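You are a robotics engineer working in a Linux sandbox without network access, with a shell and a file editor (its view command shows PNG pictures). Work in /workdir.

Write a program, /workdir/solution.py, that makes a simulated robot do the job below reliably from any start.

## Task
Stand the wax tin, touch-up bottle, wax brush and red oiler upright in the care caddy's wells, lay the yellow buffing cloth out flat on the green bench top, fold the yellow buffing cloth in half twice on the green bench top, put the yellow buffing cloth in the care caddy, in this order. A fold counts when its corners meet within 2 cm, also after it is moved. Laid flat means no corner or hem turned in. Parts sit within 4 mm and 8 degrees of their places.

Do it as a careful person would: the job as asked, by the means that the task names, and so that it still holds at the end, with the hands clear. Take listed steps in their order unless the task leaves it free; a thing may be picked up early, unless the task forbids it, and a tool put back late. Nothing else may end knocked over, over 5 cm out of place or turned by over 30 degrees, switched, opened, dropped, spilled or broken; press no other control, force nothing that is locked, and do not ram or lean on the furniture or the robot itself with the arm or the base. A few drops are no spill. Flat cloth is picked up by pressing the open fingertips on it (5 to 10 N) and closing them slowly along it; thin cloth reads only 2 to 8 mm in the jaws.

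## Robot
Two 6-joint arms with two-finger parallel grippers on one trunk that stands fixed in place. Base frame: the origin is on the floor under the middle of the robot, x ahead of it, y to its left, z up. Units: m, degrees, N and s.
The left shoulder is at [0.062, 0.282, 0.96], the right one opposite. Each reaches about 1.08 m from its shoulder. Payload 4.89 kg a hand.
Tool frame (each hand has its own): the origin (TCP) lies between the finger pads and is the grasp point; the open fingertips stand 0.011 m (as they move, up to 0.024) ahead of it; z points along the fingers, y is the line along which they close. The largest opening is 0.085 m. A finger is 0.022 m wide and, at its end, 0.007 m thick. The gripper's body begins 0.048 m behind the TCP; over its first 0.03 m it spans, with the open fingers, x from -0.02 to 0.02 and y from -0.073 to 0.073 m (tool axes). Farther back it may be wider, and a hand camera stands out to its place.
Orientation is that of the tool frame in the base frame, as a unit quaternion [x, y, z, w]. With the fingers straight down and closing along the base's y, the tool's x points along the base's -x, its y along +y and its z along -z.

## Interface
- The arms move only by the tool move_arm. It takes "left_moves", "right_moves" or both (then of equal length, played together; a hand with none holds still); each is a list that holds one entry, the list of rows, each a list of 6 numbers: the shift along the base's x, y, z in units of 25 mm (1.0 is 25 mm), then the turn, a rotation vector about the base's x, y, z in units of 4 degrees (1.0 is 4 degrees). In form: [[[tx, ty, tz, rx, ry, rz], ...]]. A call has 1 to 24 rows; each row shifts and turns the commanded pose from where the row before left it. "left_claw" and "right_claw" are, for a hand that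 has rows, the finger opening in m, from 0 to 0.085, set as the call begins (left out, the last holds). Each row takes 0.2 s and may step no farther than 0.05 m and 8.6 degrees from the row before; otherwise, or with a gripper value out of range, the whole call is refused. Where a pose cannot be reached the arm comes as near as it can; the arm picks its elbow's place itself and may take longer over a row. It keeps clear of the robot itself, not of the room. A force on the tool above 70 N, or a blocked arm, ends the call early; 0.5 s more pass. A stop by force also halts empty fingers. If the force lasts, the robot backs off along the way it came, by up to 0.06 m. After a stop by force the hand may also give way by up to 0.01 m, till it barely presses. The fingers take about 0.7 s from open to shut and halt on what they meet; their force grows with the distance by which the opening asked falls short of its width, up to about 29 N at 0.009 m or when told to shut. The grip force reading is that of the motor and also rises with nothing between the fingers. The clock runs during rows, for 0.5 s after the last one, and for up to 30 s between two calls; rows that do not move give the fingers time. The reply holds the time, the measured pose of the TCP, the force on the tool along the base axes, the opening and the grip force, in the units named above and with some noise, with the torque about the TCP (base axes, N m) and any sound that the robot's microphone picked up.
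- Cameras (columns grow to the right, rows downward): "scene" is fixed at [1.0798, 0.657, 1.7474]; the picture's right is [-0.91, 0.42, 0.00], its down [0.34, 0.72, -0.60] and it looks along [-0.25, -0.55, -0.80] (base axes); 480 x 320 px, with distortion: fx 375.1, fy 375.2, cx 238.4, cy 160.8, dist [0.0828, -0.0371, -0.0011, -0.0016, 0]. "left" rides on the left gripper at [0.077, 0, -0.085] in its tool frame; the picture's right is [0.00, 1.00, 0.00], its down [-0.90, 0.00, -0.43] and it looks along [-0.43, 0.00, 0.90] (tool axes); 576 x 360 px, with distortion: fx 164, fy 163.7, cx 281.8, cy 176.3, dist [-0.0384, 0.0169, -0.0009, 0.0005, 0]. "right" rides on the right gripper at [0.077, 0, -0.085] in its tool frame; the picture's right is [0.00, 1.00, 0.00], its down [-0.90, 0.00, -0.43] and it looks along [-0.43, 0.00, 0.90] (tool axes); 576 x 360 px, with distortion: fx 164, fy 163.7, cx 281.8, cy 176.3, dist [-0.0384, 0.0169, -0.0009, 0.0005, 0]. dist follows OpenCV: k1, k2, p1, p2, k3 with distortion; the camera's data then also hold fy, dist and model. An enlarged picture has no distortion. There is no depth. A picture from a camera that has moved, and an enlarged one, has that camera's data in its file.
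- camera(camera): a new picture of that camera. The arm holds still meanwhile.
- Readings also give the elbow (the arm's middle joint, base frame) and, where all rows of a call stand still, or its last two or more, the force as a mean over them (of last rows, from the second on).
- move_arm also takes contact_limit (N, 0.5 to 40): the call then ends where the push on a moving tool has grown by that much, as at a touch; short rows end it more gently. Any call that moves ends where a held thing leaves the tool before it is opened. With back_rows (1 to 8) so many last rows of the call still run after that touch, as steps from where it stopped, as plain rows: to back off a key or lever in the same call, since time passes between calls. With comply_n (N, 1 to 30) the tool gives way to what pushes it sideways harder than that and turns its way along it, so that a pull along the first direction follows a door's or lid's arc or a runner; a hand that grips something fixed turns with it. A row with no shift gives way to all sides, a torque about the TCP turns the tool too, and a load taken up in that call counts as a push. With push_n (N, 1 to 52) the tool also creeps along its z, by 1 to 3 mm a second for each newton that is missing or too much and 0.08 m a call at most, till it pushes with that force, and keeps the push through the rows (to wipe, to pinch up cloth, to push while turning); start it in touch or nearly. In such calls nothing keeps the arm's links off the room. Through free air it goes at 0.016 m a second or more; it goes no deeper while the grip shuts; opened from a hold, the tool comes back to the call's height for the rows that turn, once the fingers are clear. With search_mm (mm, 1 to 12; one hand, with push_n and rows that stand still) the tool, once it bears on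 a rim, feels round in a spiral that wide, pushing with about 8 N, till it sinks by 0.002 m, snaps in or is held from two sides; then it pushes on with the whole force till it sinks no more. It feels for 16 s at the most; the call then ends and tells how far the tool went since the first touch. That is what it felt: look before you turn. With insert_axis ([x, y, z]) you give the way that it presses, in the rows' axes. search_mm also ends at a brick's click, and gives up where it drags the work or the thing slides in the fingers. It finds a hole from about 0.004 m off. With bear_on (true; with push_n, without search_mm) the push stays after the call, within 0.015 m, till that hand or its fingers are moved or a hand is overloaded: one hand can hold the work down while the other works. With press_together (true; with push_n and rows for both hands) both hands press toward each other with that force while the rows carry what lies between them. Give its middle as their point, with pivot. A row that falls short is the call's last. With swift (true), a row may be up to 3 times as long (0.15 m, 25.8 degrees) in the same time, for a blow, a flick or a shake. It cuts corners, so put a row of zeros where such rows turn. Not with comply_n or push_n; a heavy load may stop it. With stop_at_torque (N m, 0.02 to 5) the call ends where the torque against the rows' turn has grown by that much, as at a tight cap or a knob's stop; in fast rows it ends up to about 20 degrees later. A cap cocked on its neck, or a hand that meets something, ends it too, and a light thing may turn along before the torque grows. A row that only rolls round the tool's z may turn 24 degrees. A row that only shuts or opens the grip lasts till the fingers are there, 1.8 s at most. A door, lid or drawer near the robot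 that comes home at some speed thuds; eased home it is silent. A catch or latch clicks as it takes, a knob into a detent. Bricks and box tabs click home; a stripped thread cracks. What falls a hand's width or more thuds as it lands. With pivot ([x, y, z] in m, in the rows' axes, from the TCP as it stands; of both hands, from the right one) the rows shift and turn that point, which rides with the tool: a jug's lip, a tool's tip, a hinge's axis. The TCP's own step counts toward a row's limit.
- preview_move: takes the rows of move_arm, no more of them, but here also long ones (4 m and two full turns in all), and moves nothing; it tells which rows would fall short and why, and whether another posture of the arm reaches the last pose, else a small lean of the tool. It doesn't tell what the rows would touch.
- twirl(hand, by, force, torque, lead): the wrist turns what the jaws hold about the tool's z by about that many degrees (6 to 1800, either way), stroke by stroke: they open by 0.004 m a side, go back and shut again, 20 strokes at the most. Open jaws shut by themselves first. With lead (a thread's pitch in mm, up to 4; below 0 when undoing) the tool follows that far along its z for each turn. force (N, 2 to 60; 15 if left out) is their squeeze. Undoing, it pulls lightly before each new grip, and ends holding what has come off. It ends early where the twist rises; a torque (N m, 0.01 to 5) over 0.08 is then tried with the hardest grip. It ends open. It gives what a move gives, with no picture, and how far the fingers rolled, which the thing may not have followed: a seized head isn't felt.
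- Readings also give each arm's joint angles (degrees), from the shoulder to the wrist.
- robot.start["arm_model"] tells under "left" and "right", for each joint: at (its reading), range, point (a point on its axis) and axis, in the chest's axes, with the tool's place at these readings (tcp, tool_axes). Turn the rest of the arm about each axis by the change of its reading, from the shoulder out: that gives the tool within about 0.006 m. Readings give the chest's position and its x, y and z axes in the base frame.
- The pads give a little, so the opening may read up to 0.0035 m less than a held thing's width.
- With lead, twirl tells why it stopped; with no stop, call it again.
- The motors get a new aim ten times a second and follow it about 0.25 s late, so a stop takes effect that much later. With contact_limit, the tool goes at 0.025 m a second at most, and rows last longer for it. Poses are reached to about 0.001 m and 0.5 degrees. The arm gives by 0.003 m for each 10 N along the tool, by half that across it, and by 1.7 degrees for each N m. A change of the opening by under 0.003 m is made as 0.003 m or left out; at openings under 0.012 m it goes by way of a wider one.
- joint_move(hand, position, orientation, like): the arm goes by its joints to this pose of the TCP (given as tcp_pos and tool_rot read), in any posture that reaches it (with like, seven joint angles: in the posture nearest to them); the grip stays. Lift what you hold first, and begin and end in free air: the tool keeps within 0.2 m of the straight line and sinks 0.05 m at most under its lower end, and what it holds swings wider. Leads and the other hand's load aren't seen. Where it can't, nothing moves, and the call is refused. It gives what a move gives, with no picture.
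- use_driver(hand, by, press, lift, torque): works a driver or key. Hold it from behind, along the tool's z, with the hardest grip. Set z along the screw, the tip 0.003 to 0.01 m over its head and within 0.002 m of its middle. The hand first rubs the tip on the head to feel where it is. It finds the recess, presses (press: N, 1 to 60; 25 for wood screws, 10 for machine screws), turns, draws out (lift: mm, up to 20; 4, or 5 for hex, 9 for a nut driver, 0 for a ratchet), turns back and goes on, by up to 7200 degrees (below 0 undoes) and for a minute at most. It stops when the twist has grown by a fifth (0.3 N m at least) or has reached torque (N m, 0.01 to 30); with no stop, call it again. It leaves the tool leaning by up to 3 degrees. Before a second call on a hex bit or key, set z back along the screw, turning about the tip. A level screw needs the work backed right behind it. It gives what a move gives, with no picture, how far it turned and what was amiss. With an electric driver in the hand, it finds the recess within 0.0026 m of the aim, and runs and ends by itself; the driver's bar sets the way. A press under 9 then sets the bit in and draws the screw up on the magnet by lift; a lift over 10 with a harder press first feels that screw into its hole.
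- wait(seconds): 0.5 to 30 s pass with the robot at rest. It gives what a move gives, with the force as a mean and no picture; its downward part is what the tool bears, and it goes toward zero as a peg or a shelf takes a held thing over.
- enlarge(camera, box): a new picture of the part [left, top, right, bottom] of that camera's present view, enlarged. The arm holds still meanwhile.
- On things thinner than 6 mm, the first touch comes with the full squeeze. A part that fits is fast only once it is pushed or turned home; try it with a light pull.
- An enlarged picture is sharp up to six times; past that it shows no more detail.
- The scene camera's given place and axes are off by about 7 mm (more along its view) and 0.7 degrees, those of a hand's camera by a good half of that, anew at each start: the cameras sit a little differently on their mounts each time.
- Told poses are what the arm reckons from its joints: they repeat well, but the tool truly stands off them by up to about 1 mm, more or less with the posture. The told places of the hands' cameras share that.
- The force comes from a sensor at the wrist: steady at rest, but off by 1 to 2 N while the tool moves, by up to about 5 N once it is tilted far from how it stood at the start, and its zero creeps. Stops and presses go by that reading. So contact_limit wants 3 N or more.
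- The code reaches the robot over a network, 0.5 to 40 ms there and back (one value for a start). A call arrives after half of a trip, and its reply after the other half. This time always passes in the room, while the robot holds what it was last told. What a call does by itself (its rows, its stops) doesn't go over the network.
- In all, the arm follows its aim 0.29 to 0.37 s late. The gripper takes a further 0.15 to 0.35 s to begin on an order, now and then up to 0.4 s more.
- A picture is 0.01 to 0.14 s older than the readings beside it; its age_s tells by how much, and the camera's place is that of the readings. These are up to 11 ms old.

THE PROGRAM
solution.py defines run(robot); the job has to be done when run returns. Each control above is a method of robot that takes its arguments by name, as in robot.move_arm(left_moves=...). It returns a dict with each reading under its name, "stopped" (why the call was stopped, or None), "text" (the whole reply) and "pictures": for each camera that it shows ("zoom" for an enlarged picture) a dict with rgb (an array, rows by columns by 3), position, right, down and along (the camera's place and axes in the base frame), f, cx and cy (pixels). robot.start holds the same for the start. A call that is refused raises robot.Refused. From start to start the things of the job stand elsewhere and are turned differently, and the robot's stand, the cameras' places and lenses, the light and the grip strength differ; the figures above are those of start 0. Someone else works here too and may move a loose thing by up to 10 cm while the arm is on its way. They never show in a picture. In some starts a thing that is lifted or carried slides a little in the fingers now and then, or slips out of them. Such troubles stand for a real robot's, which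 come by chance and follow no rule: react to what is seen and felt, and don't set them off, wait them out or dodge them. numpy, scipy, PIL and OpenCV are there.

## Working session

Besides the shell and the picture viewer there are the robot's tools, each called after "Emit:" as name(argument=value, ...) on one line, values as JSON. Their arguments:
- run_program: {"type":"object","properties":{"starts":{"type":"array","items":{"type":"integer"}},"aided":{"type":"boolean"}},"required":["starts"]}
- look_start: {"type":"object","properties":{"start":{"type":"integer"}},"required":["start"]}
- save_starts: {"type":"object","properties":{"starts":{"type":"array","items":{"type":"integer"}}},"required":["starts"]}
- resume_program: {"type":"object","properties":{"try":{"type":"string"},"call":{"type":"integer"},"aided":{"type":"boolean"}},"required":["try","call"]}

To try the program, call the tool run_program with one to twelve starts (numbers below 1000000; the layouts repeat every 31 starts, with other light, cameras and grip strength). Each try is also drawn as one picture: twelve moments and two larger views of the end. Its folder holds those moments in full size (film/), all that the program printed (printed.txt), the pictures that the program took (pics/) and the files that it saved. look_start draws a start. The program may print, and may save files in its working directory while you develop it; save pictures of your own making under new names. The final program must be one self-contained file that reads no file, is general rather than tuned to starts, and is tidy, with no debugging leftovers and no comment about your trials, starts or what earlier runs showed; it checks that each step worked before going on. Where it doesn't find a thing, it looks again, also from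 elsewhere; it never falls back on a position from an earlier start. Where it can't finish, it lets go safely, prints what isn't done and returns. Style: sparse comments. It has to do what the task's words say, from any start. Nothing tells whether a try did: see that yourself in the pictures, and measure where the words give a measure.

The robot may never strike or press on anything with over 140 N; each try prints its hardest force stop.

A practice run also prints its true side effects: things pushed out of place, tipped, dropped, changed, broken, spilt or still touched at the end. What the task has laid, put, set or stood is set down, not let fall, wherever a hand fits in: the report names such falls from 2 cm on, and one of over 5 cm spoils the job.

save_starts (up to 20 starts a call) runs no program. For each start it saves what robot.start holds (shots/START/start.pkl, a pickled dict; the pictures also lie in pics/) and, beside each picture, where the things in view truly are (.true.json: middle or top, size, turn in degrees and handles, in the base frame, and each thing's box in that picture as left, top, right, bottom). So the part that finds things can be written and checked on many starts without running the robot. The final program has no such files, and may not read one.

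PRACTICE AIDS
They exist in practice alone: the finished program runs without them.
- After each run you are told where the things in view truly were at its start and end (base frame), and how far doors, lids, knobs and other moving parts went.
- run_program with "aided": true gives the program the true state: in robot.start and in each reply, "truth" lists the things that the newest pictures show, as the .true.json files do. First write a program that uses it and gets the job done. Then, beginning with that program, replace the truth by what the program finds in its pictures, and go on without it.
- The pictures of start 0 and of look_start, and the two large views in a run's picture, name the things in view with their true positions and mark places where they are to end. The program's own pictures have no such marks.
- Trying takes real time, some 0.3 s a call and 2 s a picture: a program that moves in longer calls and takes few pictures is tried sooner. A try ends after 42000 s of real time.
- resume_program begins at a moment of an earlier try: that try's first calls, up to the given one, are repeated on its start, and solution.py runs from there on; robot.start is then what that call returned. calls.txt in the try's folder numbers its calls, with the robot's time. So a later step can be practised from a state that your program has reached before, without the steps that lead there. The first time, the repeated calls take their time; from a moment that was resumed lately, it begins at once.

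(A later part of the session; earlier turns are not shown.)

```bash
cd /workdir && cat src/c_view.py src/e_see.py
```

```text
# ---------------------------------------------------------------- pictures

COLOURS = {
    'green': ((0, 0, -.1), (.09, .09, .9)),
    'wood': ((.35, -.03, .4), (.07, .07, .9)),
    'yellow': ((.42, -.68, 0), (.13, .25, .9)),
    'red': ((1.15, 0, -.4), (.4, .12, .9)),
    'white': ((.23, .13, .5), (.09, .07, .7)),
    'navy': ((.03, .36, -.5), (.12, .13, .7)),
    'lid': ((.53, -.06, -.2), (.07, .06, .7)),
    'brown': ((.53, -.18, -.65), (.16, .08, .7)),
    'gold': ((.38, -.78, -.4), (.22, .3, .7)),
    'tan': ((.35, -.12, .3), (.06, .06, .9)),
}


class View:
    """A picture with its camera model."""

    def __init__(self, data, green=0.):
        self.rgb, self.green = data['rgb'], green
        self.pos = np.array(data['position'], float)
        self.axes = np.array([data['right'], data['down'], data['along']], float)
        self.focal = vec(data['f'], data.get('fy', data['f']))
        self.centre = vec(data['cx'], data['cy'])
        self.dist = np.array(data.get('dist', np.zeros(5)), float)
        self.size = np.array(self.rgb.shape[1::-1])

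    def corrected(self, mount):
        """Apply a mounting error, given as shift and turn in the camera's own axes."""
        self.pos = self.pos + mount[:3] @ self.axes
        self.axes = Rotation.from_rotvec(mount[3:]).as_matrix().T @ self.axes
        return self

    def px(self, points):
        c = (points - self.pos) @ self.axes.T
        depth = np.maximum(c[..., 2], 1e-3)
        x, y = np.clip(c[..., 0] / depth, -3, 3), np.clip(c[..., 1] / depth, -3, 3)
        k1, k2, p1, p2, _ = self.dist
        rr = np.minimum(x * x + y * y, 2 * ((self.size / self.focal / 2) ** 2).sum())
        gain = 1 + rr * (k1 + rr * k2)
        uv = np.stack([x * gain + 2 * p1 * x * y + p2 * (rr + 2 * x * x),
                       y * gain + 2 * p2 * x * y + p1 * (rr + 2 * y * y)], -1)
        return np.where(c[..., 2:] > 1e-3, uv * self.focal + self.centre, -1e4)

    def ray(self, uv):
        K = np.array([[self.focal[0], 0, self.centre[0]], [0, self.focal[1], self.centre[1]], [0, 0, 1]])
        xy = cv2.undistortPoints(np.asarray(uv, float).reshape(-1, 1, 2), K, self.dist)[:, 0]
        return unit(np.c_[xy, np.ones(len(xy))] @ self.axes)

    def on(self, uv, z):
        d = self.ray(uv)
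        return self.pos + d * (z - self.pos[2]) / np.minimum(d[:, 2:], -0.05)

    def logs(self, blur=1.):
        return np.log(cv2.GaussianBlur(self.rgb.astype(np.float32), (0, 0), blur) + 4)

    def tints(self, blur=1.):
        """Log red/green, log blue/green and log brightness, less those of the bench top."""
        return (self.logs(blur) @ vec((1, 0, 1 / 3), (-1, -1, 1 / 3), (0, 1, 1 / 3)) - self.green).astype(np.float32)

    def match(self, colour):
        mean, spread = COLOURS[colour]
        return np.exp(-.5 * (((self.tints() - mean) / spread) ** 2).sum(-1)).astype(np.float32)

    def shows(self, points):
        uv = self.px(points)
        return np.all((uv > 1) & (uv < self.size - 2), -1)


def sample(image, uv, outside=0.):
    """Bilinear lookup of an image at an array of pixel positions."""
    flat = uv.reshape(-1, 2).astype(np.float32)
    padded = np.resize(flat, (-(-len(flat) // 1024), 1024, 2))
    values = cv2.remap(image, padded, None, cv2.INTER_LINEAR, borderValue=(outside,) * 4)
    return values.reshape(-1, *image.shape[2:])[:len(flat)].reshape(uv.shape[:-1] + image.shape[2:])


def segment(a, b, n):
    return np.asarray(a) + np.linspace(0.1, 0.9, n)[:, None] * (np.asarray(b) - a)


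def image_normals(view, points, tangents):
    t = unit(view.px(points + 1e-4 * tangents) - view.px(points))
    return np.stack([t[:, 1], -t[:, 0]], -1)


def pad_edges(opening):
    """Points and tangents on the outline of both finger pads, in tool axes, dark side to the left."""
    y, z = opening / 2, tip(opening)
    x = .0095
    corners = np.array([(x, y + .0065, z - .004), (x, y + .0065, z), (x, y, z), (-x, y, z), (-x, y, z - .035)])
    points, tangents = [], []
    for s in (1, -1):
        for a, b, n in zip(corners * (1, s, 1), corners[1:] * (1, s, 1), (2, 12, 16, 12)):
            points.append(segment(a, b, n))
            tangents.append(np.tile(unit(b - a) * s, (n, 1)))
    return np.vstack(points), np.vstack(tangents)


def mount_error(view, pose, opening):
    """Find how a hand camera really sits from where it shows the open finger pads."""
    p, R = pose
    points, tangents = pad_edges(opening)
    points = p + points @ R.T
    normals = image_normals(view, points, tangents @ R.T)
    pixel = view.focal[0] / 164

    def contrast(shifts, roll, grey, width):
        moved = view.pos + (points - view.pos - shifts[..., None, :] @ view.axes) @ turn(view.axes[2], roll)
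        uv = view.px(moved)
        step = sample(grey, uv - normals * width) - sample(grey, uv + normals * width)
        return np.clip(step, -.2, .8).mean(-1)

    shifts = grid(*[span(.009, .00075)] * 3).reshape(-1, 3)
    start = shifts[np.argmax(contrast(shifts, 0, view.logs(.7 * pixel).mean(2), 1.5 * pixel))]
    grey = cv2.GaussianBlur(view.rgb.astype(np.float32).mean(2), (0, 0), .8)
    grey /= 2 * np.median(grey)
    best = minimize(lambda x: .002 * x[3] ** 2 - contrast(x[:3] / 1000, x[3], grey, 1.), np.r_[start * 1000, 0],
                    method='Powell', options=dict(xtol=.02, ftol=1e-4))
    return np.r_[best.x[:3] / 1000, 0, 0, np.radians(best.x[3])], -best.fun


# ---------------------------------------------------------------- finding things

# outlines from foot to top: height and radius in mm, and the colour from there on
SHAPES = {
    'wax tin': ((6, 28, 'brown'), (29, 28, None), (41, 28, 'white'), (41, 23, 'lid'), (41, 0, None)),
    'touch-up bottle': ((1, 18, 'white'), (21, 18, 'navy'), (56, 18, 'white'), (65, 14.5, None), (68, 11.3, 'navy'),
                        (86, 11.3, 'navy'), (86, 0, None)),
    'wax brush': ((1, 13, 'brown'), (22, 13, 'brown'), (34, 10.5, 'brown'), (45, 12, 'gold'), (58, 11.7, 'tan'),
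                  (76, 13.5, 'tan'), (83, 9, 'tan'), (83, 0, None)),
    'red oiler': ((1, 11, 'red'), (46, 11, 'red'), (53, 7, 'white'), (61, 7, 'white'), (63, 2.5, 'white'), (84, 1.5, None)),
}


def climb(score, start, step, rounds):
    """Search ever finer grids round the best point so far; gives the point and its score."""
    offsets = grid(*[span(2, 1) if s else [0] for s in step]).reshape(-1, len(step)) * step
    for k in range(rounds):
        values = score(start + offsets / 2 ** k)
        start = start + offsets[np.argmax(values)] / 2 ** k
    return start, values.max()


def likeness(view, name, fine=1):
    """A function that tells how much the picture looks like an item with given feet and axes."""
    images = {colour: view.match(colour) for _, _, colour in SHAPES[name] if colour}
    around = np.radians(np.arange(0, 360, 45 / fine))[:, None]
    along = (np.arange(2 * fine) + .5)[:, None, None] / (2 * fine)

    def score(feet, axes=UP, floor=BENCH_Z):
        feet, axes = feet[:, None, None], np.broadcast_to(axes, feet.shape)[:, None, None]
        side = unit(np.cross(axes, view.pos - feet))
        out = np.cos(around) * np.cross(side, axes) + np.sin(around) * side
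        total = weights = 1e-9
        for (z0, r0, colour), (z1, r1, _) in zip(SHAPES[name], SHAPES[name][1:]):
            if colour:
                radius = r0 + along * (r1 - r0)
                P = feet + (radius * out + (z0 + along * (z1 - z0)) * axes) / 1000
                facing = ((out * (z1 - z0) + axes * (r0 - r1)) * unit(view.pos - P)).sum(-1)
                seen = np.maximum(facing, 0) * radius[..., 0] * view.shows(P) * (P[..., 2] > np.reshape(floor, (-1, 1, 1)))
                share = (seen * sample(images[colour], view.px(P))).sum((1, 2)) / (seen.sum((1, 2)) + 1e-9)
                weight = seen.mean((1, 2)) ** .7
                total, weights = total + weight * np.log(share + .1), weights + weight
        return np.where(weights > 1e-6, np.exp(total / weights) - .1, 0)

    return score


def bench_green(view):
    points = grid(np.arange(.66, 1.2, .01), np.arange(-.45, .35, .01), [BENCH_Z]).reshape(-1, 3)
    tints = sample(view.tints() + view.green, view.px(points[view.shows(points)]))
    return np.median(tints[norm((tints - np.median(tints, 0))[:, :2]) < .1], 0)


def seen_as(views, colour, points):
    """How well each picture shows a colour at the points; nan where it doesn't show them."""
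    return np.array([np.where(view.shows(points), sample(view.match(colour), view.px(points)), np.nan) for view in views])


def find_bench(world, views):
    x, y = np.arange(.45, .95, .001), np.arange(-.3, .7, .001)
    green = np.nan_to_num(np.fmax.reduce(seen_as(views, 'green', grid(x, y, [BENCH_Z])[:, :, 0])))
    world.front = x[np.argmax(gaussian_filter1d(green[:, y < .3].mean(1), 3, order=1))]
    world.left = y[np.argmin(gaussian_filter1d(green[x > world.front].mean(0), 3, order=1))]
    world.back, world.right = world.front + BENCH_SIZE[0], world.left - BENCH_SIZE[1]
    return np.median(green[x > world.front][:, y < world.left]) > .5


def caddy_edges():
    """Points on the caddy's outline, then on the rims of its hollows, and the way off the wood at each."""
    points, outward = [], []
    for middle, half, sign in ((vec(0, 0), CADDY_HALF, 1), (vec(0, TRAY_ROW), vec(TRAY_HALF, TRAY_HALF), -1)):
        for normal in heading(vec(0, 90, 180, 270))[:, :2]:
            points.append(middle + half * (normal + span(.96, .08)[:, None] * normal[::-1]))
            outward.append(np.tile(sign * normal, (len(points[-1]), 1)))
    for item in ITEMS.values():
        outward.append(-heading(np.arange(0, 360, 20))[:, :2])
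        points.append((item.well, WELL_ROW) - item.bore * outward[-1])
    return np.vstack(points), np.vstack(outward)


def caddy_points(caddies, local, z):
    """Base-frame places of points in the caddy's axes, for each of several poses."""
    x, y, yaw = caddies.T[:, :, None]
    return np.stack([x, y, 0 * x], -1) + local[:, :1] * heading(yaw) + local[:, 1:] * heading(yaw + 90) + np.c_[z] * UP


def fit_caddy(view, caddy, focus=None):
    """Lay the caddy's edges on those of the picture, above all the ones near a focus."""
    local, outward = caddy_edges()
    outer = (np.abs(local) - CADDY_HALF).max(1) > -.001
    outward = caddy_points(caddy[None] * (0, 0, 1), outward, 0)[0]
    facing = (outward * (view.pos - caddy_points(caddy[None], local, 0)[0])).sum(1) > 0
    z = np.where(outer & facing, BENCH_Z, RIM_Z)
    points = caddy_points(caddy[None], local, z)[0]
    normals = image_normals(view, points, np.cross(outward, UP))
    weights = view.shows(points) * (1. if focus is None else .1 + np.exp(-norm(points - focus) / .06))
    channels = np.where(outer[:, None], (2.5, 0, 0), (0, 0, 1.5))
    pixels = view.focal[0] / norm(points - view.pos)[:, None]
    for blur, step in ((.003, .005), (.001, .0012), (.0003, .0004)):
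        image = view.tints(max(.6 * blur * np.median(pixels), .6))
        across = normals * np.maximum(blur * pixels, 1.2)

        def contrast(caddies):
            uv = view.px(caddy_points(caddies, local, z))
            steps = ((sample(image, uv - across, np.nan) - sample(image, uv + across, np.nan)) * channels).sum(-1)
            return np.nan_to_num(steps / (abs(steps) + .5)) @ weights / (weights.sum() + 1e-9)

        caddy, score = climb(contrast, caddy, vec(step, step, 400 * step), 2)
    return caddy, score


def find_caddy(world, views):
    x, y = np.arange(world.front, world.back, .005), np.arange(world.right, world.left - .02, .005)
    points = grid(x, y, [RIM_Z - .008])[:, :, 0]
    wood = np.nan_to_num(np.fmax.reduce(seen_as(views, 'wood', points) - seen_as(views, 'green', points))).astype(np.float32)
    offsets, best = grid(*[span(.22, .005)] * 2), (-np.inf,)
    for yaw in range(0, 180, 3):
        beyond = (np.abs(offsets @ np.c_[heading(yaw), heading(yaw + 90)][:2]) - CADDY_HALF).max(-1)
        stencil = ((beyond < 0) - 1. * ((beyond > 0) & (beyond < .03))).astype(np.float32)
        fit = cv2.filter2D(wood, -1, stencil, borderType=cv2.BORDER_CONSTANT)
        i, j = np.unravel_index(np.argmax(fit), fit.shape)
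        best = max(best, (fit[i, j], x[i], y[j], yaw))
    rough = vec(*best[1:])
    view = min(views, key=lambda view: norm(view.pos[:2] - rough[:2]))
    caddy, score = max((fit_caddy(view, rough + (0, 0, half)) for half in (0, 180)), key=lambda fit: fit[1])
    note('   caddy', caddy.round(4), round(score, 2))  #DEV
    if score > .2:
        world.caddy = caddy
    return score > .2


def ground(world, name, points):
    """The height at which an item would stand at each point."""
    sunk = (world.tray_distance(points) < 0) | (norm((points - well(world, name))[..., :2]) < .005)
    return np.where(world.caddy_distance(points) > 0, BENCH_Z, np.where(sunk, FLOOR_Z, RIM_Z))


def search_item(world, views, name, feet, fine):
    """The best of some places for a standing item, refined, and its score."""
    scores = [likeness(view, name, fine) for view in views]

    def score(feet):
        feet[:, 2] = ground(world, name, feet)
        home = norm(feet - well(world, name)) < .005
        odds = np.where(home | (world.caddy_distance(feet) > ITEMS[name].radius / 2), 1, .7)
        weights = np.array([view.shows(feet + .03 * UP) / norm(feet - view.pos) ** 2 for view in views])
        values = [score(feet, UP, np.where(home, RIM_Z, BENCH_Z)) for score in scores]
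        return odds * (weights * values).sum(0) / (weights.sum(0) + 1e-9)

    foot, value = climb(score, feet[np.argmax(score(feet))], vec(.002, .002, 0), 4)
    foot[2] = ground(world, name, foot)
    return foot, value


def find_items(world, views):
    points = world.raster(.005, [BENCH_Z]).reshape(-1, 3)
    points = points[np.fmax.reduce(seen_as(views, 'green', points + .03 * UP)) < .4]
    world.feet, world.posts = {}, {}
    for name in ('red oiler', 'touch-up bottle', 'wax tin', 'wax brush'):
        free = distance_to_posts(world, points, name) > ITEMS[name].radius - .004
        foot, score = search_item(world, views, name, np.vstack([points[free], well(world, name)]), 1)
        note('   item', name, foot.round(4), round(score, 2))  #DEV
        if score > .25:
            world.place(name, foot)
    points = world.raster(.015, BENCH_Z + np.arange(.005, .07, .01))
    tops = np.where(np.fmin.reduce(seen_as(views, 'yellow', points)) > .3, points[..., 2], 0).max(-1)
    heap = (tops > 0) & (distance_to_posts(world, points[:, :, 0], None) > .006)
    world.posts['cloth'] = [(x, y, .01, top) for (x, y, _), top in zip(points[heap, 0], tops[heap])]


def find_things(rig):
    """Look over the bench with both hands, each time from other places, and find all that is on it."""
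    world = rig.world
    rig.rise(SIDE, .14)
    for _ in range(3):
        world.surveys += 1
        middle = vec(.78, 0, 1.06) + .03 * heading(137 * world.surveys)
        views = []
        for offsets in ({'right': -.26, 'left': .26}, {'left': .46, 'right': 0}):
            for hand, y in offsets.items():
                rig.reach(hand, (middle + (0, y, 0), tool(0, 8)), .085)
            for hand, y in offsets.items():
                views.append(rig.picture(hand, cube(above(middle + (.1, y, 0), .02), .31, .32, 0)))
                rig.green[hand] = views[-1].green = bench_green(views[-1])
                save('survey', rig, views[-1], hand=hand)  #DEV
        if find_bench(world, views) and find_caddy(world, views):
            return find_items(world, views)
    raise Trouble('the bench and the caddy are not to be seen')


def look_at_item(rig, hand, name, within):
    """Take a close look to place an item exactly; it has to be where it is thought to be."""
    world, item, foot = rig.world, ITEMS[name], rig.world.feet[name]
    view = rig.picture(hand, cube(foot + UP * item.height / 2, item.radius + .02, item.radius + .02, item.height / 2))
    found, score = search_item(world, [view], name, foot + grid(span(.016, .004), span(.016, .004), [0]).reshape(-1, 3), 3)
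    save('item', rig, view, hand=hand, name=name, guess=foot)  #DEV
    note('   look', name, ((found - foot) * 1000).round(1), round(score, 2), off_truth(rig, name, found))  #DEV
    if score < (.2 if seated(world, name) else .35) or norm(found - foot) > within:
        raise Trouble(f'the {name} is not where it was')
    world.place(name, found)


def look_at_caddy(rig, hand, name):
    """Take a close look to place the caddy exactly, above all the well for an item."""
    world = rig.world
    view = rig.picture(hand, caddy_points(world.caddy[None], cube(vec(0, 0), .125, .165), RIM_Z)[0])
    caddy, score = fit_caddy(view, world.caddy, well(world, name) + (RIM_Z - FLOOR_Z) * UP)
    save('caddy', rig, view, hand=hand, guess=world.caddy)  #DEV
    note('   caddy', ((caddy - world.caddy) * (1000, 1000, 1)).round(1), round(score, 2))  #DEV
    if score < .15:
        raise Trouble('the caddy is not where it was')
    inside = [other for other in ITEMS if seated(world, other)]
    world.caddy = caddy
    for other in inside:
        world.place(other, well(world, other))
```

```bash
cd /workdir && cat src/f_items.py src/g_clothsee.py
```

```text
# ---------------------------------------------------------------- standing the items in their wells

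Plan = namedtuple('Plan', 'cost hand lean height yaw_from yaw_to')


def opening(name, spare):
    return min(2 * ITEMS[name].radius + spare, .085)


def grip_pose(name, foot, yaw, lean, height):
    """The pose that holds a standing item with the fingertips at a height above its foot."""
    R = tool(yaw, lean)
    pad = foot + UP * (height + .011 * abs(np.sin(np.radians(lean))) + .012 * np.cos(np.radians(lean)))
    return pad - R[:, 2] * (tip(opening(name, 0)) - .012), R


def grip_yaws(world, hand, name, foot, lean, height, spare):
    """(cost, yaw) for each heading at which the hand can get at an item."""
    options = []
    for offset in range(-160, 161, 10):
        yaw = radial(hand, foot) + offset
        pose = grip_pose(name, foot, yaw, lean, height)
        if reachable(hand, pose) and reachable(hand, shifted(pose, .08 * UP), 12):
            room = min(world.clearance(arm_balls(hand, shifted(pose, z * UP), opening(name, spare)), [name])
                       for z in (0, .02))
            if room > .003:
                options.append((60 * max(.02 - room, 0) + abs(offset) / 600
                                + max(30 - joints(hand, pose)[2], 0) / 40, yaw))
    return options


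def plan_carry(world, hand, name, goal):
    plans = []
    for lean in (0, 8, -8, 15, -15, 22, -22, 28, -28, 35, -35):
        for rank, height in enumerate(ITEMS[name].grips):
            cost = abs(lean) / 22 + .3 * rank
            if plans and cost >= min(plans).cost:
                continue
            here = grip_yaws(world, hand, name, world.feet[name], lean, height, .028)
            there = grip_yaws(world, hand, name, goal, lean, height, .008) if here else []
            plans += [Plan(cost + a + b + abs(yaw_a - yaw_b) / 600, hand, lean, height, yaw_a, yaw_b)
                      for a, yaw_a in here for b, yaw_b in there]
    return min(plans, default=None)


def free_spot(world, name, near):
    """A place on the bench, clear of everything and in reach of both hands."""
    spots = grid(world.front + np.arange(.06, .2, .02), np.arange(-.16, .21, .02), [BENCH_Z]).reshape(-1, 3)
    room = np.minimum(distance_to_posts(world, spots, name), world.caddy_distance(spots))
    return spots[np.argmin(norm(spots - near) + 20 * np.maximum(ITEMS[name].radius + .055 - room, 0))]


def low_routes(world, name, start, goal):
    """Ways for an item's foot that pass between the other things, the best first."""
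    bends = grid(world.front + np.arange(.04, .5, .04), np.arange(world.right + .04, world.left, .04), [0]).reshape(-1, 3)
    bends = np.vstack([(start + goal) / 2, bends])
    t = np.linspace(0, 1, 17)[1:, None]
    routes = np.concatenate([start + t * (bends[:, None] - start), bends[:, None] + t * (goal - bends[:, None])], 1)
    room = distance_to_posts(world, routes, name) - ITEMS[name].radius
    wanted = np.minimum(.035, .004 + .5 * np.minimum(norm((routes - start)[..., :2]), norm((routes - goal)[..., :2])))
    cost = norm((bends - start)[:, :2]) + norm((bends - goal)[:, :2]) + 10 * np.maximum(wanted - room, 0).max(1)
    routes[..., 2] = BENCH_Z + np.clip(.06 + .6 * (ITEMS[name].radius - world.caddy_distance(routes)), .015, .04)
    return [routes[i] for i in np.argsort(cost) if (room[i] > wanted[i] / 2).all()][:25]


def gripped(rig, hand, name):
    return -.006 < rig.width(hand) - opening(name, 0) < .003


def take(rig, name, plan):
    hand = plan.hand

    def pose(up=0.):
        return shifted(grip_pose(name, rig.world.feet[name], plan.yaw_from, plan.lean, plan.height), up * UP)

    rig.rise([hand], .12)
    rig.move({hand: [pose(.115 - plan.height)]}, claw={hand: opening(name, .028)})
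    look_at_item(rig, hand, name, .012)
    rig.move({hand: [pose(ITEMS[name].height + .008 - plan.height)]}, skip=[name])
    if rig.move({hand: [pose()]}, skip=[name], touch=5):
        raise Trouble(f'the fingers met something over the {name}')
    look_at_item(rig, hand, name, .008)
    rig.move({hand: [pose()]}, skip=[name])
    rig.still({hand: 0})
    if not gripped(rig, hand, name):
        raise Trouble(f'the {name} is not in the hand')


def bring(rig, name, plan, goal):
    """Carry the held item to over a goal: low between the other things, else over them."""
    hand, start = plan.hand, rig.world.feet[name]
    high = [above(start + t * (goal - start), .1) for t in np.linspace(0, 1, 5)] + [above(goal, .04)]
    for route in low_routes(rig.world, name, start, goal) + [high]:
        feet = [above(start, route[0][2] - BENCH_Z), *route]
        way = np.r_[0, np.cumsum(norm(np.diff(feet, axis=0)[:, :2]))]
        turned = np.clip((way / (way[-1] + 1e-6) - .1) / .7, 0, 1)
        path = [grip_pose(name, foot, plan.yaw_from + t * (plan.yaw_to - plan.yaw_from), plan.lean, plan.height)
                for foot, t in zip(feet, turned)]
        if not rig.fault(rig.track({hand: path}, .16), skip=[name]):
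            rig.move({hand: path}, .16, skip=[name])
            break
    else:
        raise Trouble(f'there is no way to carry the {name}')
    if not gripped(rig, hand, name):
        raise Trouble(f'the {name} slipped out')


def release(rig, name, hand, foot):
    rig.still({hand: opening(name, .01)})
    rig.world.place(name, foot)
    rig.rise([hand], .12, skip=[name])


def set_down(rig, name, plan, spot):
    bring(rig, name, plan, spot)
    pose = grip_pose(name, spot, plan.yaw_to, plan.lean, plan.height)
    rig.move({plan.hand: [shifted(pose, -.006 * UP)]}, skip=[name], touch=4)
    release(rig, name, plan.hand, spot)


def insert(rig, name, plan):
    """Lower the held item into its well, feeling for the opening if it lands on the rim."""
    hand, world = plan.hand, rig.world
    for _ in range(3):
        bring(rig, name, plan, well(world, name))
        aim = well(world, name)
        look_at_caddy(rig, hand, name)
        world.place(name, aim)
        plan = plan._replace(yaw_from=plan.yaw_to)
        if norm(well(world, name) - aim) < .008:
            break
    else:
        raise Trouble('the caddy does not stay put')
    seat = grip_pose(name, well(world, name), plan.yaw_to, plan.lean, plan.height)
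    rig.move({hand: [shifted(seat, .034 * UP)]}, skip=[name])
    rig.move({hand: [shifted(seat, -.004 * UP)]}, skip=[name, 'caddy'], touch=5)
    note('   down', name, ((rig.pose(hand)[0] - seat[0]) * 1000).round(1), 'yaw %.0f' % plan.yaw_to)  #DEV
    if rig.pose(hand)[0][2] > seat[0][2] + .005:
        rig.call('move_arm', **{hand + '_moves': [[[0.] * 6] * 5]}, push_n=8, search_mm=5, insert_axis=[0, 0, -1])
        note('   searched', ((rig.pose(hand)[0] - seat[0]) * 1000).round(1))  #DEV
    if rig.pose(hand)[0][2] > seat[0][2] + .015:
        raise Trouble(f'the {name} does not go into its well')
    release(rig, name, hand, well(world, name))
    look_at_caddy(rig, hand, name)
    look_at_item(rig, hand, name, .005)


def put_back(rig, name, plan):
    """After a mishap: stand a held item on the bench and draw the hands back."""
    hand = plan.hand
    if gripped(rig, hand, name):
        foot = rig.pose(hand)[0] - grip_pose(name, vec(0, 0, 0), rig.yaw(hand), plan.lean, plan.height)[0]
        rig.world.place(name, foot)
        spot = free_spot(rig.world, name, foot)
        yaws = grip_yaws(rig.world, hand, name, spot, plan.lean, plan.height, .008) or [(0, radial(hand, spot))]
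        set_down(rig, name, plan._replace(yaw_from=rig.yaw(hand), yaw_to=min(yaws)[1]), spot)
    else:
        rig.still({hand: max(rig.width(hand), opening(name, .01))})
        rig.rise([hand], .12, skip=[name])


def stand_in_well(rig, name):
    world = rig.world
    for _ in range(8):
        if seated(world, name):
            return
        plan = None
        try:
            if name not in world.feet:
                raise Trouble(f'the {name} is not to be seen')
            plan = plan_carry(world, 'right', name, well(world, name))
            note('ITEM', name, rig.n, plan and np.round(plan[2:], 3))  #DEV
            if plan:
                rig.park('left')
                take(rig, name, plan)
                insert(rig, name, plan)
                continue
            spot = free_spot(world, name, world.feet[name])
            plan = plan_carry(world, 'left', name, spot)
            if not plan:
                raise Trouble(f'neither hand can get at the {name}')
            rig.park('right')
            take(rig, name, plan)
            set_down(rig, name, plan, spot)
        except Trouble as trouble:
            note('TROUBLE', trouble)  #DEV
            if plan:
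                put_back(rig, name, plan)
            find_things(rig)
    if not seated(world, name):
        raise Trouble(f'the {name} is not in its well')


# ---------------------------------------------------------------- seeing the cloth

CLOTH = 0.336
Corner = namedtuple('Corner', 'point inward angle flaw')


def yellow_contour(view):
    red, blue, _ = view.tints().transpose(2, 0, 1)
    mask = cv2.morphologyEx(((red > .22) & (blue < -.27)).astype(np.uint8), cv2.MORPH_CLOSE, np.ones((3, 3), np.uint8))
    contours = cv2.findContours(mask, cv2.RETR_EXTERNAL, cv2.CHAIN_APPROX_NONE)[0]
    contour = max(contours, key=cv2.contourArea, default=None)
    if contour is None or cv2.contourArea(contour) < 150:
        raise Trouble('the cloth is not in view')
    return contour[:, 0].astype(float)


def outline(view, height=.002):
    """The cloth's outline on the bench, anticlockwise, a point every millimetre."""
    P = view.on(yellow_contour(view), BENCH_Z + height)
    P = gaussian_filter1d(P, 1., axis=0, mode='wrap')
    if cv2.contourArea(P[:, :2].astype(np.float32), True) < 0:
        P = P[::-1]
    P = np.vstack([P, P[:1]])
    along = np.r_[0, np.cumsum(norm(np.diff(P, axis=0)))]
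    return np.stack([np.interp(np.arange(0, along[-1], .001), along, P[:, i]) for i in range(3)], -1)


def area(P):
    return cv2.contourArea(P[:, :2].astype(np.float32))


def fit_line(points):
    """Middle, direction (first point to last) and scatter."""
    middle = points.mean(0)
    _, spread, axes = np.linalg.svd(points - middle, full_matrices=False)
    return middle, axes[0] * np.sign(axes[0] @ (points[-1] - points[0])), spread[1] / np.sqrt(len(points))


def meet(p, d, q, e):
    return p + d * cross(q - p, e)[2] / (cross(d, e)[2] + 1e-9)


def corners_of(view, P):
    """Pointed places of an outline, those most like a flat corner of the cloth first."""
    ahead, behind = np.roll(P, -16, 0) - P, np.roll(P, 16, 0) - P
    bend = np.where(np.cross(ahead, behind)[:, 2] > 0, angle(ahead, behind), 180)
    tints = view.tints()
    found = []
    for i in np.flatnonzero((bend == minimum_filter1d(bend, 25, mode='wrap')) & (bend < 145)):
        (p, d, rough_a), (q, e, rough_b) = [fit_line(P[(i + s * np.arange(5, 30)) % len(P)]) for s in (1, -1)]
        opening, inward = angle(d, e), unit(unit(p - P[i]) + unit(q - P[i]))
        near = P[(i + np.arange(-8, 9)) % len(P)]
        point = near[np.argmin(near @ inward)]
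        around = point + .01 * heading(azimuth(-inward) + span(90, 30))
        if (sample(tints, view.px(around))[:, 1] > -.2).mean() < .8:
            continue
        inside = point + np.vstack([r * heading(azimuth(inward) + span(30, 10)) for r in (.012, .02, .028, .036)])
        blunt = min(norm(near - meet(p, d, q, e)).min(), .02)
        flaw = (max(blunt - .0015, 0) / .002 + max(rough_a + rough_b - .0005, 0) / .001 + max(opening - 97, 0) / 12
                + max(78 - opening, 0) / 20 + sample(tints, view.px(inside))[:, 2].std() / .12)
        found.append(Corner(point, inward, opening, flaw))
    return sorted(found, key=lambda c: c.flaw)


def quadrangle(P):
    """The four corners, anticlockwise, of the straight sides that fit an outline best."""
    a = np.argmax(norm(P - P.mean(0)))
    P = np.roll(P, -a, 0)
    c = np.argmax(norm(P - P[0]))
    offset = np.cross(P[c] - P[0], P - P[0])[:, 2]
    ends = [0, np.argmin(offset), c, np.argmax(offset), len(P)]
    if min(np.diff(ends)) < 40:
        return None
    lines = [fit_line(P[i + (j - i) // 8:j - (j - i) // 8])[:2] for i, j in zip(ends, ends[1:])]
    return np.array([meet(*lines[i - 1], *lines[i]) for i in range(4)])


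def sides(Q):
    return norm(np.roll(Q, -1, 0) - Q)


def bluntness(P, Q):
    """How far the outline stays from each corner of its quadrangle."""
    return norm(P - Q[:, None]).min(1)


def misfit(P, short, long):
    """How far an outline is from a rectangle with sharp corners; up to 1 it is one."""
    Q = quadrangle(P)
    if Q is None:
        return 99.
    errors = min((np.roll(sides(Q), k) - (short, long, short, long) for k in (0, 1)), key=norm)
    skew = abs(norm(Q[0] - Q[2]) - norm(Q[1] - Q[3]))
    note('   shape', (sides(Q) * 1000).round(), 'blunt %.0f skew %.0f area %.3f' % (bluntness(P, Q).max() * 1000, skew * 1000, area(P) / CLOTH ** 2))  #DEV
    return max(bluntness(P, Q).max() / .008, abs(errors).max() / .009, skew / .03, abs(area(P) - area(Q)) / .002)
```

```bash
cd /workdir && cat dev/x10.py dev/att.py dev/devlib.py dev/build.sh dev/sm3.sh dev/mk4.py dev/mock.py dev/t20.py dev/cl.sh dev/lg.sh
```

```text
def cloth_job(rig):
    Q=spread(rig); note('FLAT',rig.n)
    Q=fold_twice(rig,Q)
    stow(rig,Q)
    rig.rise(['right'],.16); keep(rig.picture('right',cube(in_caddy(rig.world.caddy,0,TRAY_ROW,FLOOR_Z),.16,.16,0)),tag='survey'); show_cloth(rig); note('STOWED'); rig.park('right')
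def run(robot):
    if robot.start['time_s']>1: return cloth_job(attach(robot))
    rig=Rig(robot)
    for h in SIDE: rig.calibrate(h)
    find_things(rig)
    for name in ITEMS: stand_in_well(rig,name)
    note('ITEMS DONE',rig.n,rig.now['time_s']); rig.world.posts.pop('cloth',0)
    cloth_job(rig)

def attach(robot):
    rig=Rig(robot); rig.lens={}
    for h in ('scene','left','right'): rig.lens[h]=robot.camera(camera=h)['pictures'][h]
    rig.now=robot.wait(seconds=.5); true_world(rig)
    free=[h for h in SIDE if rig.width(h)>.03]
    if free: rig.rise(free,.12); rig.still({h:.085 for h in free},4)
    for h in free: rig.calibrate(h)
    for h in SIDE:
        v=View(rig.lens[h]); T=v.tints().reshape(-1,3); g=T[(T[:,0]<-.1)&(T[:,1]<-.02)&(T[:,1]>-.4)&(T[:,2]>3.6)]
        rig.green[h]=np.median(g,0)
    note('ITEMS DONE',work_middle(rig.world),rig.green['left'].round(2),rig.green['right'].round(2)); return rig
def own(rig):
    rig.picture('scene'); return np.array(true(rig,'cloth')['own_corners'])


import time
_T0=time.time()
def note(*a):
    with open('log.txt','a') as f: f.write(' '.join(map(str,a))+'\n')
Rig.n=0; Rig.truth=None
def trace(rig,control,r):
    rig.n+=1
    if r.get('truth'): rig.truth=r['truth']
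    extra=[l for l in r['text'].split('\n') if not l.startswith(('time_s','left_','right_','chest','left joints','right joints','taken','stops so far')) and 'times; it has' not in l and 'as much as was asked' not in l]
    if extra: note('   !',rig.n,control,' | '.join(extra)[:260])
def true(rig,name,key='centre'):
    return next((t for t in rig.truth or [] if name in t['name'] and key in t),None)
_K=[0]
def keep(view,marks=(),line=None,tag=''):
    im=view.rgb[...,::-1].copy()
    if line is not None: cv2.polylines(im,[view.px(line).round().astype(np.int32)],True,(255,0,255),1)
    for c in marks:
        a,b=view.px(np.array([c.point,c.point+.02*c.inward])).round().astype(int); cv2.line(im,tuple(a),tuple(b),(255,0,0),1,cv2.LINE_AA); cv2.putText(im,'%.1f'%c.flaw,tuple(a+(4,-4)),0,.5,(255,255,255),1,cv2.LINE_AA)
    _K[0]+=1; cv2.imwrite('v%02d_%s.jpg'%(_K[0],tag),im)
def show_cloth(rig,view=None,P=None):
    if view is not None: keep(view,corners_of(view,P)[:5],None,'survey')
    elif rig.truth: rig.picture('scene')
    t=true(rig,'cloth')
    if t: note('   cloth',[[round(1000*x) for x in (c[0],c[1],c[2]-.74)] for c in t['own_corners']],t['lies_open'],'top',round(1000*(t['top_z']-.74)),'t=%.0f/%.0f'%(rig.now['time_s'],time.time()-_T0))
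def show_corner(rig,hand,view,c):
    keep(view,[c],None,hand); t=true(rig,'cloth'); s=''
    if t:
        C=np.array(t['own_corners']); k=np.argmin(norm(C-c.point)); s='true %d off %s'%(k,((C[k]-c.point)*1000).round())
    note('   corner',hand,c.point[:2].round(3),'az %.0f angle %.0f flaw %.1f'%(azimuth(c.inward),c.angle,c.flaw),s)
def true_world(rig):
    rig.picture('scene'); W=rig.world; b=true(rig,'bench','top')['top']; c=true(rig,'caddy')
    W.front,W.back,W.right,W.left=b[0]-.325,b[0]+.325,b[1]-.52,b[1]+.52; W.caddy=vec(*c['centre'][:2],c['yaw'])
    for n,r,h,u in (('tin',.028,.041,-.0747),('bottle',.018,.086,-.0075),('brush',.013,.083,.0451),('oiler',.011,.084,.0911)):
        W.posts[n]=[(*in_caddy(W.caddy,u,WELL_ROW,0)[:2],r,FLOOR_Z+h)]
import pickle
_V=[]
def save(kind,rig,view,**k):
    _V.append(0); pickle.dump(dict(kind=kind,view=dict(view.__dict__),truth=rig.truth,poses={h:(*rig.pose(h),rig.width(h)) for h in SIDE},**k),open('d%02d.pkl'%len(_V),'wb'))
def off_truth(rig,name,foot):
    t=true(rig,name); return '' if not t else 'true '+str(((vec(*t['centre'][:2],t['foot_top_z'][0])-foot)*1000).round(1))
#!/bin/bash
# build.sh MAIN : dev build of solution.py
cd /workdir
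cat src/[a-y]_*.py dev/devlib.py $@ dev/guard2.py > solution.py && python3 -c "import solution"
cd /workdir; h=$1; shift; for s in $@; do echo "$s $(python3 -W ignore dev/mock.py $s /workdir/dev/$h 2>&1| tail -2 | tr '\n' ' ') $(grep -E '^(TROUBLE|Trouble|[A-Za-z]*Error|<run|   fold|   tray|STOWED)' /tmp/mock/log.txt | cut -c1-130 | tr '\n' ' ')"; done 2>&1 | cut -c1-520
def find_things(rig):
    W=rig.world; rig.rise(SIDE,.14); rig.picture('scene')
    for offsets in ({'right': -.26, 'left': .26}, {'left': .46, 'right': 0}):
        for hand, y in offsets.items(): rig.reach(hand, (vec(.8,y,1.06), tool(0, 8)), .085)
    for h in SIDE: rig.green[h]=vec(np.log(74/96),np.log(82/96),4.42)
    b=true(rig,'bench','top')['top']; c=true(rig,'caddy'); W.front,W.back,W.right,W.left=b[0]-.325,b[0]+.325,b[1]-.52,b[1]+.52
    W.caddy=vec(*c['centre'][:2],c['yaw']) if c else vec(.9,-.25,30)
    for n in ITEMS: W.place(n,well(W,n))
_S={'n':0,'st':'heap'}; _rp=Rig.__init__
def _init(self,r):
    global RIG; RIG=self; _rp(self,r)
Rig.__init__=_init
def _after(name,fn):
    old=globals()[name]
    def new(*a,**k):
        r=old(*a,**k); fn(r); return r
    globals()[name]=new
L=.167
def _f(*p): M=work_middle(RIG.world)+UP*.002; return np.array([M+(x,y,0) for x,y in p])
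def _set(*p): _S['p']=_f(*p)
_after('lay_away',lambda r:_set((.1,L),(-L,L),(-L,-L),(.1,-L)))
_after('lay_toward',lambda r:_set((.05,L),(-.2,L),(-.2,-L),(.05,-L)))
_after('draw_back',lambda r:_set((L,L-.03),(L-.03,L),(-L+.03,L),(-L,L-.03),(-L,-L+.03),(-L+.03,-L),(L-.03,-L),(L,-L+.03)))
_after('brush_out',lambda r:_set((L,L),(-L,L),(-L,-L),(L,-L)))
def _rel(y): return y-work_middle(RIG.world)[1]
def _rect(x0,x1,y,w): _set((x1,y+w),(x0,y+w),(x0,y-w),(x1,y-w))
_lg=let_go
def let_go(rig,*h,jaw=JAW):
    _lg(rig,*h,jaw=jaw)
    if jaw==.03: _rect(-.17,-.002,_rel((rig.tips('left')+rig.tips('right'))[1]/2),L)
_sl=slide
def slide(rig,stops,*a):
    _sl(rig,stops,*a); y=_rel(rig.tips('left')[1])
    if len(stops)==2: _rect(-.19,.146,y,L/2); _S['y']=y
    else: _set(*[vec(-.076,y)+.119*heading(a)[:2] for a in (8,98,188,278)])
_cl=closer_look
def closer_look(rig,hand,c):
    r=_cl(rig,hand,c)
    if holds(rig,'left') and hand=='right' and 'y' in _S: _rect(-.18,-.012,_S['y'],L/2)
    return r
def _poly(names):
    m.wide=.005
    if 'p' not in _S: _set((.1,.18),(.05,.1),(.06,-.05),(.13,-.05),(.15,.12))
    if 'hanging_length' in names:
        _S['h']=_S.get('h',0)+1; T=RIG.tips('left' if holds(RIG,'left') else 'right'); k=1 if _S['h']>1+HOPS else .7; return np.array([T,T+(-.04,.04,-.3*k),T+(0,0,-.44*k),T+(.04,-.04,-.3*k)])
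    elif 'take_hem' in names and 'pinch' not in names: _set((.08,0),(-.12,.2),(-.12,-.2))
    elif 'draw_out' in names and 'pinch' not in names: s=1 if _S['h']%2 else -1; _set((-.05,-.08*s),(0,-.03*s),(0,.1*s),(-.1,.1*s),(-.1,-.03*s))
    return _S['p']
m.poly=_poly; HOPS=int(__import__('sys').argv[1])%2
_mv=Rig.move
def _move(rig,paths,speed=.24,*a,**k):
    if speed==.007:
        _S['s']=_S.get('s',0)+1; L=.39 if _S['s']==1 else .27; mid=(rig.tips('left')+rig.tips('right'))/2
        return _mv(rig,{h:[pointing(h,mid+vec(0,s*L/2,0),rig.yaw(h))] for h,s in SIDE.items()})
    return _mv(rig,paths,speed,*a,**k)
Rig.move=_move
import sys,pickle,json,runpy,os,numpy as np
from scipy.spatial.transform import Rotation as Rot
L={}; exec(open('/workdir/dev/lib0.py').read(),L); exec(open('/workdir/dev/lib1.py').read(),L)
class Refused(Exception): pass
class Mock:
    Refused=Refused
    def __init__(s,n):
        s.start=pickle.load(open(f'/workdir/shots/{n}/start.pkl','rb')); T={}
        for c in ['scene','left','right']:
            for t in json.load(open(f'/workdir/shots/{n}/pics/000_{c}.true.json'))['things']: T[(t['name'],'top' in t)]=t
        s.truth=list(T.values()); s.start['truth']=s.truth; s.t=0
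        s.P={h:[np.array(s.start[h+'_tcp_pos']),Rot.from_quat(s.start[h+'_tool_rot']).as_matrix(),.085] for h in ('left','right')}
    def reply(s,text='',stopped=None):
        r=dict(s.start); r.pop('pictures'); r.update(text=text or 'time_s',stopped=stopped,time_s=round(s.t,1),pictures={})
        for h,(p,R,w) in s.P.items():
            q=L['joints'](h,p,R)
            r.update({h+'_tcp_pos':p.round(4).tolist(),h+'_tool_rot':Rot.from_matrix(R).as_quat().tolist(),h+'_grip_width':w,h+'_mean force':[0,0,0]})
        return r
    def move_arm(s,**k):
        hs=[h for h in s.P if h+'_moves' in k]; n=len(k[hs[0]+'_moves'][0]); assert 1<=n<=24 and all(len(k[h+'_moves'][0])==n for h in hs)
        for h in hs:
            a=np.array(k[h+'_moves'][0]); assert np.isfinite(a).all(); f=3 if k.get('swift') else 1
            if np.linalg.norm(a[:,:3],axis=1).max()>2*f or np.linalg.norm(a[:,3:],axis=1).max()>2.15*f: raise Refused('row too long')
            if h+'_claw' in k: assert 0<=k[h+'_claw']<=.085; s.P[h][2]=max(k[h+'_claw'],.002 if not hasattr(s,'wide') else s.wide)
        s.t+=.5
        for i in range(n):
            s.t+=.2
            for h in hs:
                a=np.array(k[h+'_moves'][0][i]); p=s.P[h][0]+a[:3]*.025; R=Rot.from_rotvec(np.radians(a[3:]*4)).as_matrix()@s.P[h][1]
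                q=L['joints'](h,p,R)
                if q is None or (q<L['LIMITS'][:,0]).any() or (q>L['LIMITS'][:,1]).any():
                    print('MOCK out of reach',h,p.round(3),R[:,2].round(2),q,'t',round(s.t,1)); return s.reply('out of reach')
                if (p+R[:,2]*L['tip'](s.P[h][2]))[2]<.7405 and a[2]<0 and R[2,2]<-.7:
                    if 'contact_limit' not in k: print('MOCK hit bench',h,p.round(3))
                    return s.reply('as much as was asked','touch')
                s.P[h][:2]=p,R
            A,B=[L['arm_balls'](h,*s.P[h]) for h in ('left','right')]
            d=(np.linalg.norm(A[:,None,:3]-B[:,:3],axis=2)-A[:,3:4]-B[:,3]).min()
            if d<.01 and i%4==0: print('MOCK arms close %.3f'%d,s.P['left'][0].round(2),s.P['right'][0].round(2))
        return s.reply()
    def camera(s,camera):
        d=dict(s.start['pictures'][camera])
        if camera!='scene':
            p,R,_=s.P[camera]; d.update(position=p+R@[.077,0,-.085],right=R[:,1],down=R@[-.903,0,-.43],along=R@[-.43,0,.903])
            if hasattr(s,'poly'):
                import cv2,inspect
                names=[f.function for f in inspect.stack(0)]
                if 'calibrate' not in names:
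                    v=L['View'](d); im=np.full_like(d['rgb'],(70,92,78)); poly=s.poly(names)
                    P=np.vstack([np.linspace(a,b,20) for a,b in zip(poly,np.roll(poly,-1,0))])
                    cv2.fillPoly(im,[(v.px(P)*16).astype(np.int32)],(190,155,50),cv2.LINE_AA,4); d['rgb']=im
        return dict(text='time_s',stopped=None,pictures={camera:d},truth=s.truth)
    def enlarge(s,camera,box):
        r=s.camera(camera); r['pictures']={'zoom':r['pictures'][camera]}; return r
    def wait(s,seconds): s.t+=seconds; return s.reply()
if __name__=='__main__':
    os.makedirs('/tmp/mock',exist_ok=True); os.chdir('/tmp/mock'); open('log.txt','w')
    G=runpy.run_path('/workdir/solution.py'); m=Mock(int(sys.argv[1]))
    if len(sys.argv)>2: G['run'].__globals__['m']=m; exec(open(sys.argv[2]).read() if os.path.exists(sys.argv[2]) else sys.argv[2],G['run'].__globals__)
    G['run'](m); print('sim',m.t)
import sys; sys.path.insert(0,'/workdir')
from solution import *
for f,y0,y1 in ((.595,.08,.06),(.595,.21,.13),(.645,.11,.06)):
  for la,ra in ((.12,.11),(.12,.12)):
    for ll in (20,28):
      for yr in (-180,0):
        out=[]
        for t in np.linspace(0,1,7):
            s=vec(f+.115,y0,.74); m=s+(vec(f+.178,y1,.74)-s)*(min(2*t,1),t**2,0); c=90+90*t
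            A=on_cloth(m+la*heading(c),c-180,ll,.06); B=pointing('right',m-ra*heading(c),c+yr)
            GA,GB=arm_balls('left',A,.06),arm_balls('right',B,.0); D=norm(GA[:,None,:3]-GB[:,:3])-GA[:,3:]-GB[:,3]; i,j=np.unravel_index(D.argmin(),D.shape)
            out.append('%d/%d:%d(%d,%d)'%(reachable('left',A),angle(B[1][:,2],-UP),D.min()*1000,i,j))
        print(f,y0,la,ra,ll,yr,' '.join(out))
#!/bin/bash
# cl.sh RUN [starts]: compact cloth log
cd /workdir; r=$1; shift
for d in $(if [ $# -gt 0 ]; then for s in $@; do echo runs/${r}_start$s; done; else ls -d runs/${r}_*; fi); do echo -n "== ${d##*t} $(grep VARIANT $d/log.txt)"; sed -n '/ITEMS DONE/,$p' $d/log.txt | python3 -c "
import sys,re
last=''
for l in sys.stdin:
    l=l.strip(); w=l.split()
    if not w: continue
    if w[0]=='cloth': last=re.search(r'\]\] ([\d.]+)',l).group(1)
    elif w[0] in('ROUND','FLAT','FOLD1','FOLD2','SLID','STOWED'): print('\n',w[0][0]+w[1] if w[0]=='ROUND' else l,'open',last,end=' ')
    elif w[0]=='shape': print(re.sub(r'[.\s]+(?=[\s\]])','',l[6:]),end=' ') if float(w[-1])>.6 or 1 and 0 else 0
    elif w[0]=='hangs': print('H'+w[1],end=' ')
    elif w[0]=='taut': print('T'+w[1],end=' ')
    elif w[0]=='pinch': print('/'.join(w[i][0]+'%.1f'%(1000*float(w[i+1])) for i in range(1,len(w),4)),end=' ')
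    elif w[0]=='flaws': m=re.search(r'pairs \[(\(.*?\))',l); print(m.group(1).replace(' ','') if m else '',end=' ')
    elif w[0]=='TROUBLE' or 'Trouble:' in l or 'Error' in l: print('!'+l[8:70],end=' ')
    elif w[0] in('level','real'): print(l,end=' ')
print()"; done
#!/bin/bash
# lg.sh RUN PATTERN WIDTH
for d in /workdir/runs/$1_*; do echo == ${d##*_}; grep -E "$2" $d/log.txt | sed -E 's/, /,/g' | cut -c1-${3:-150}; done
```

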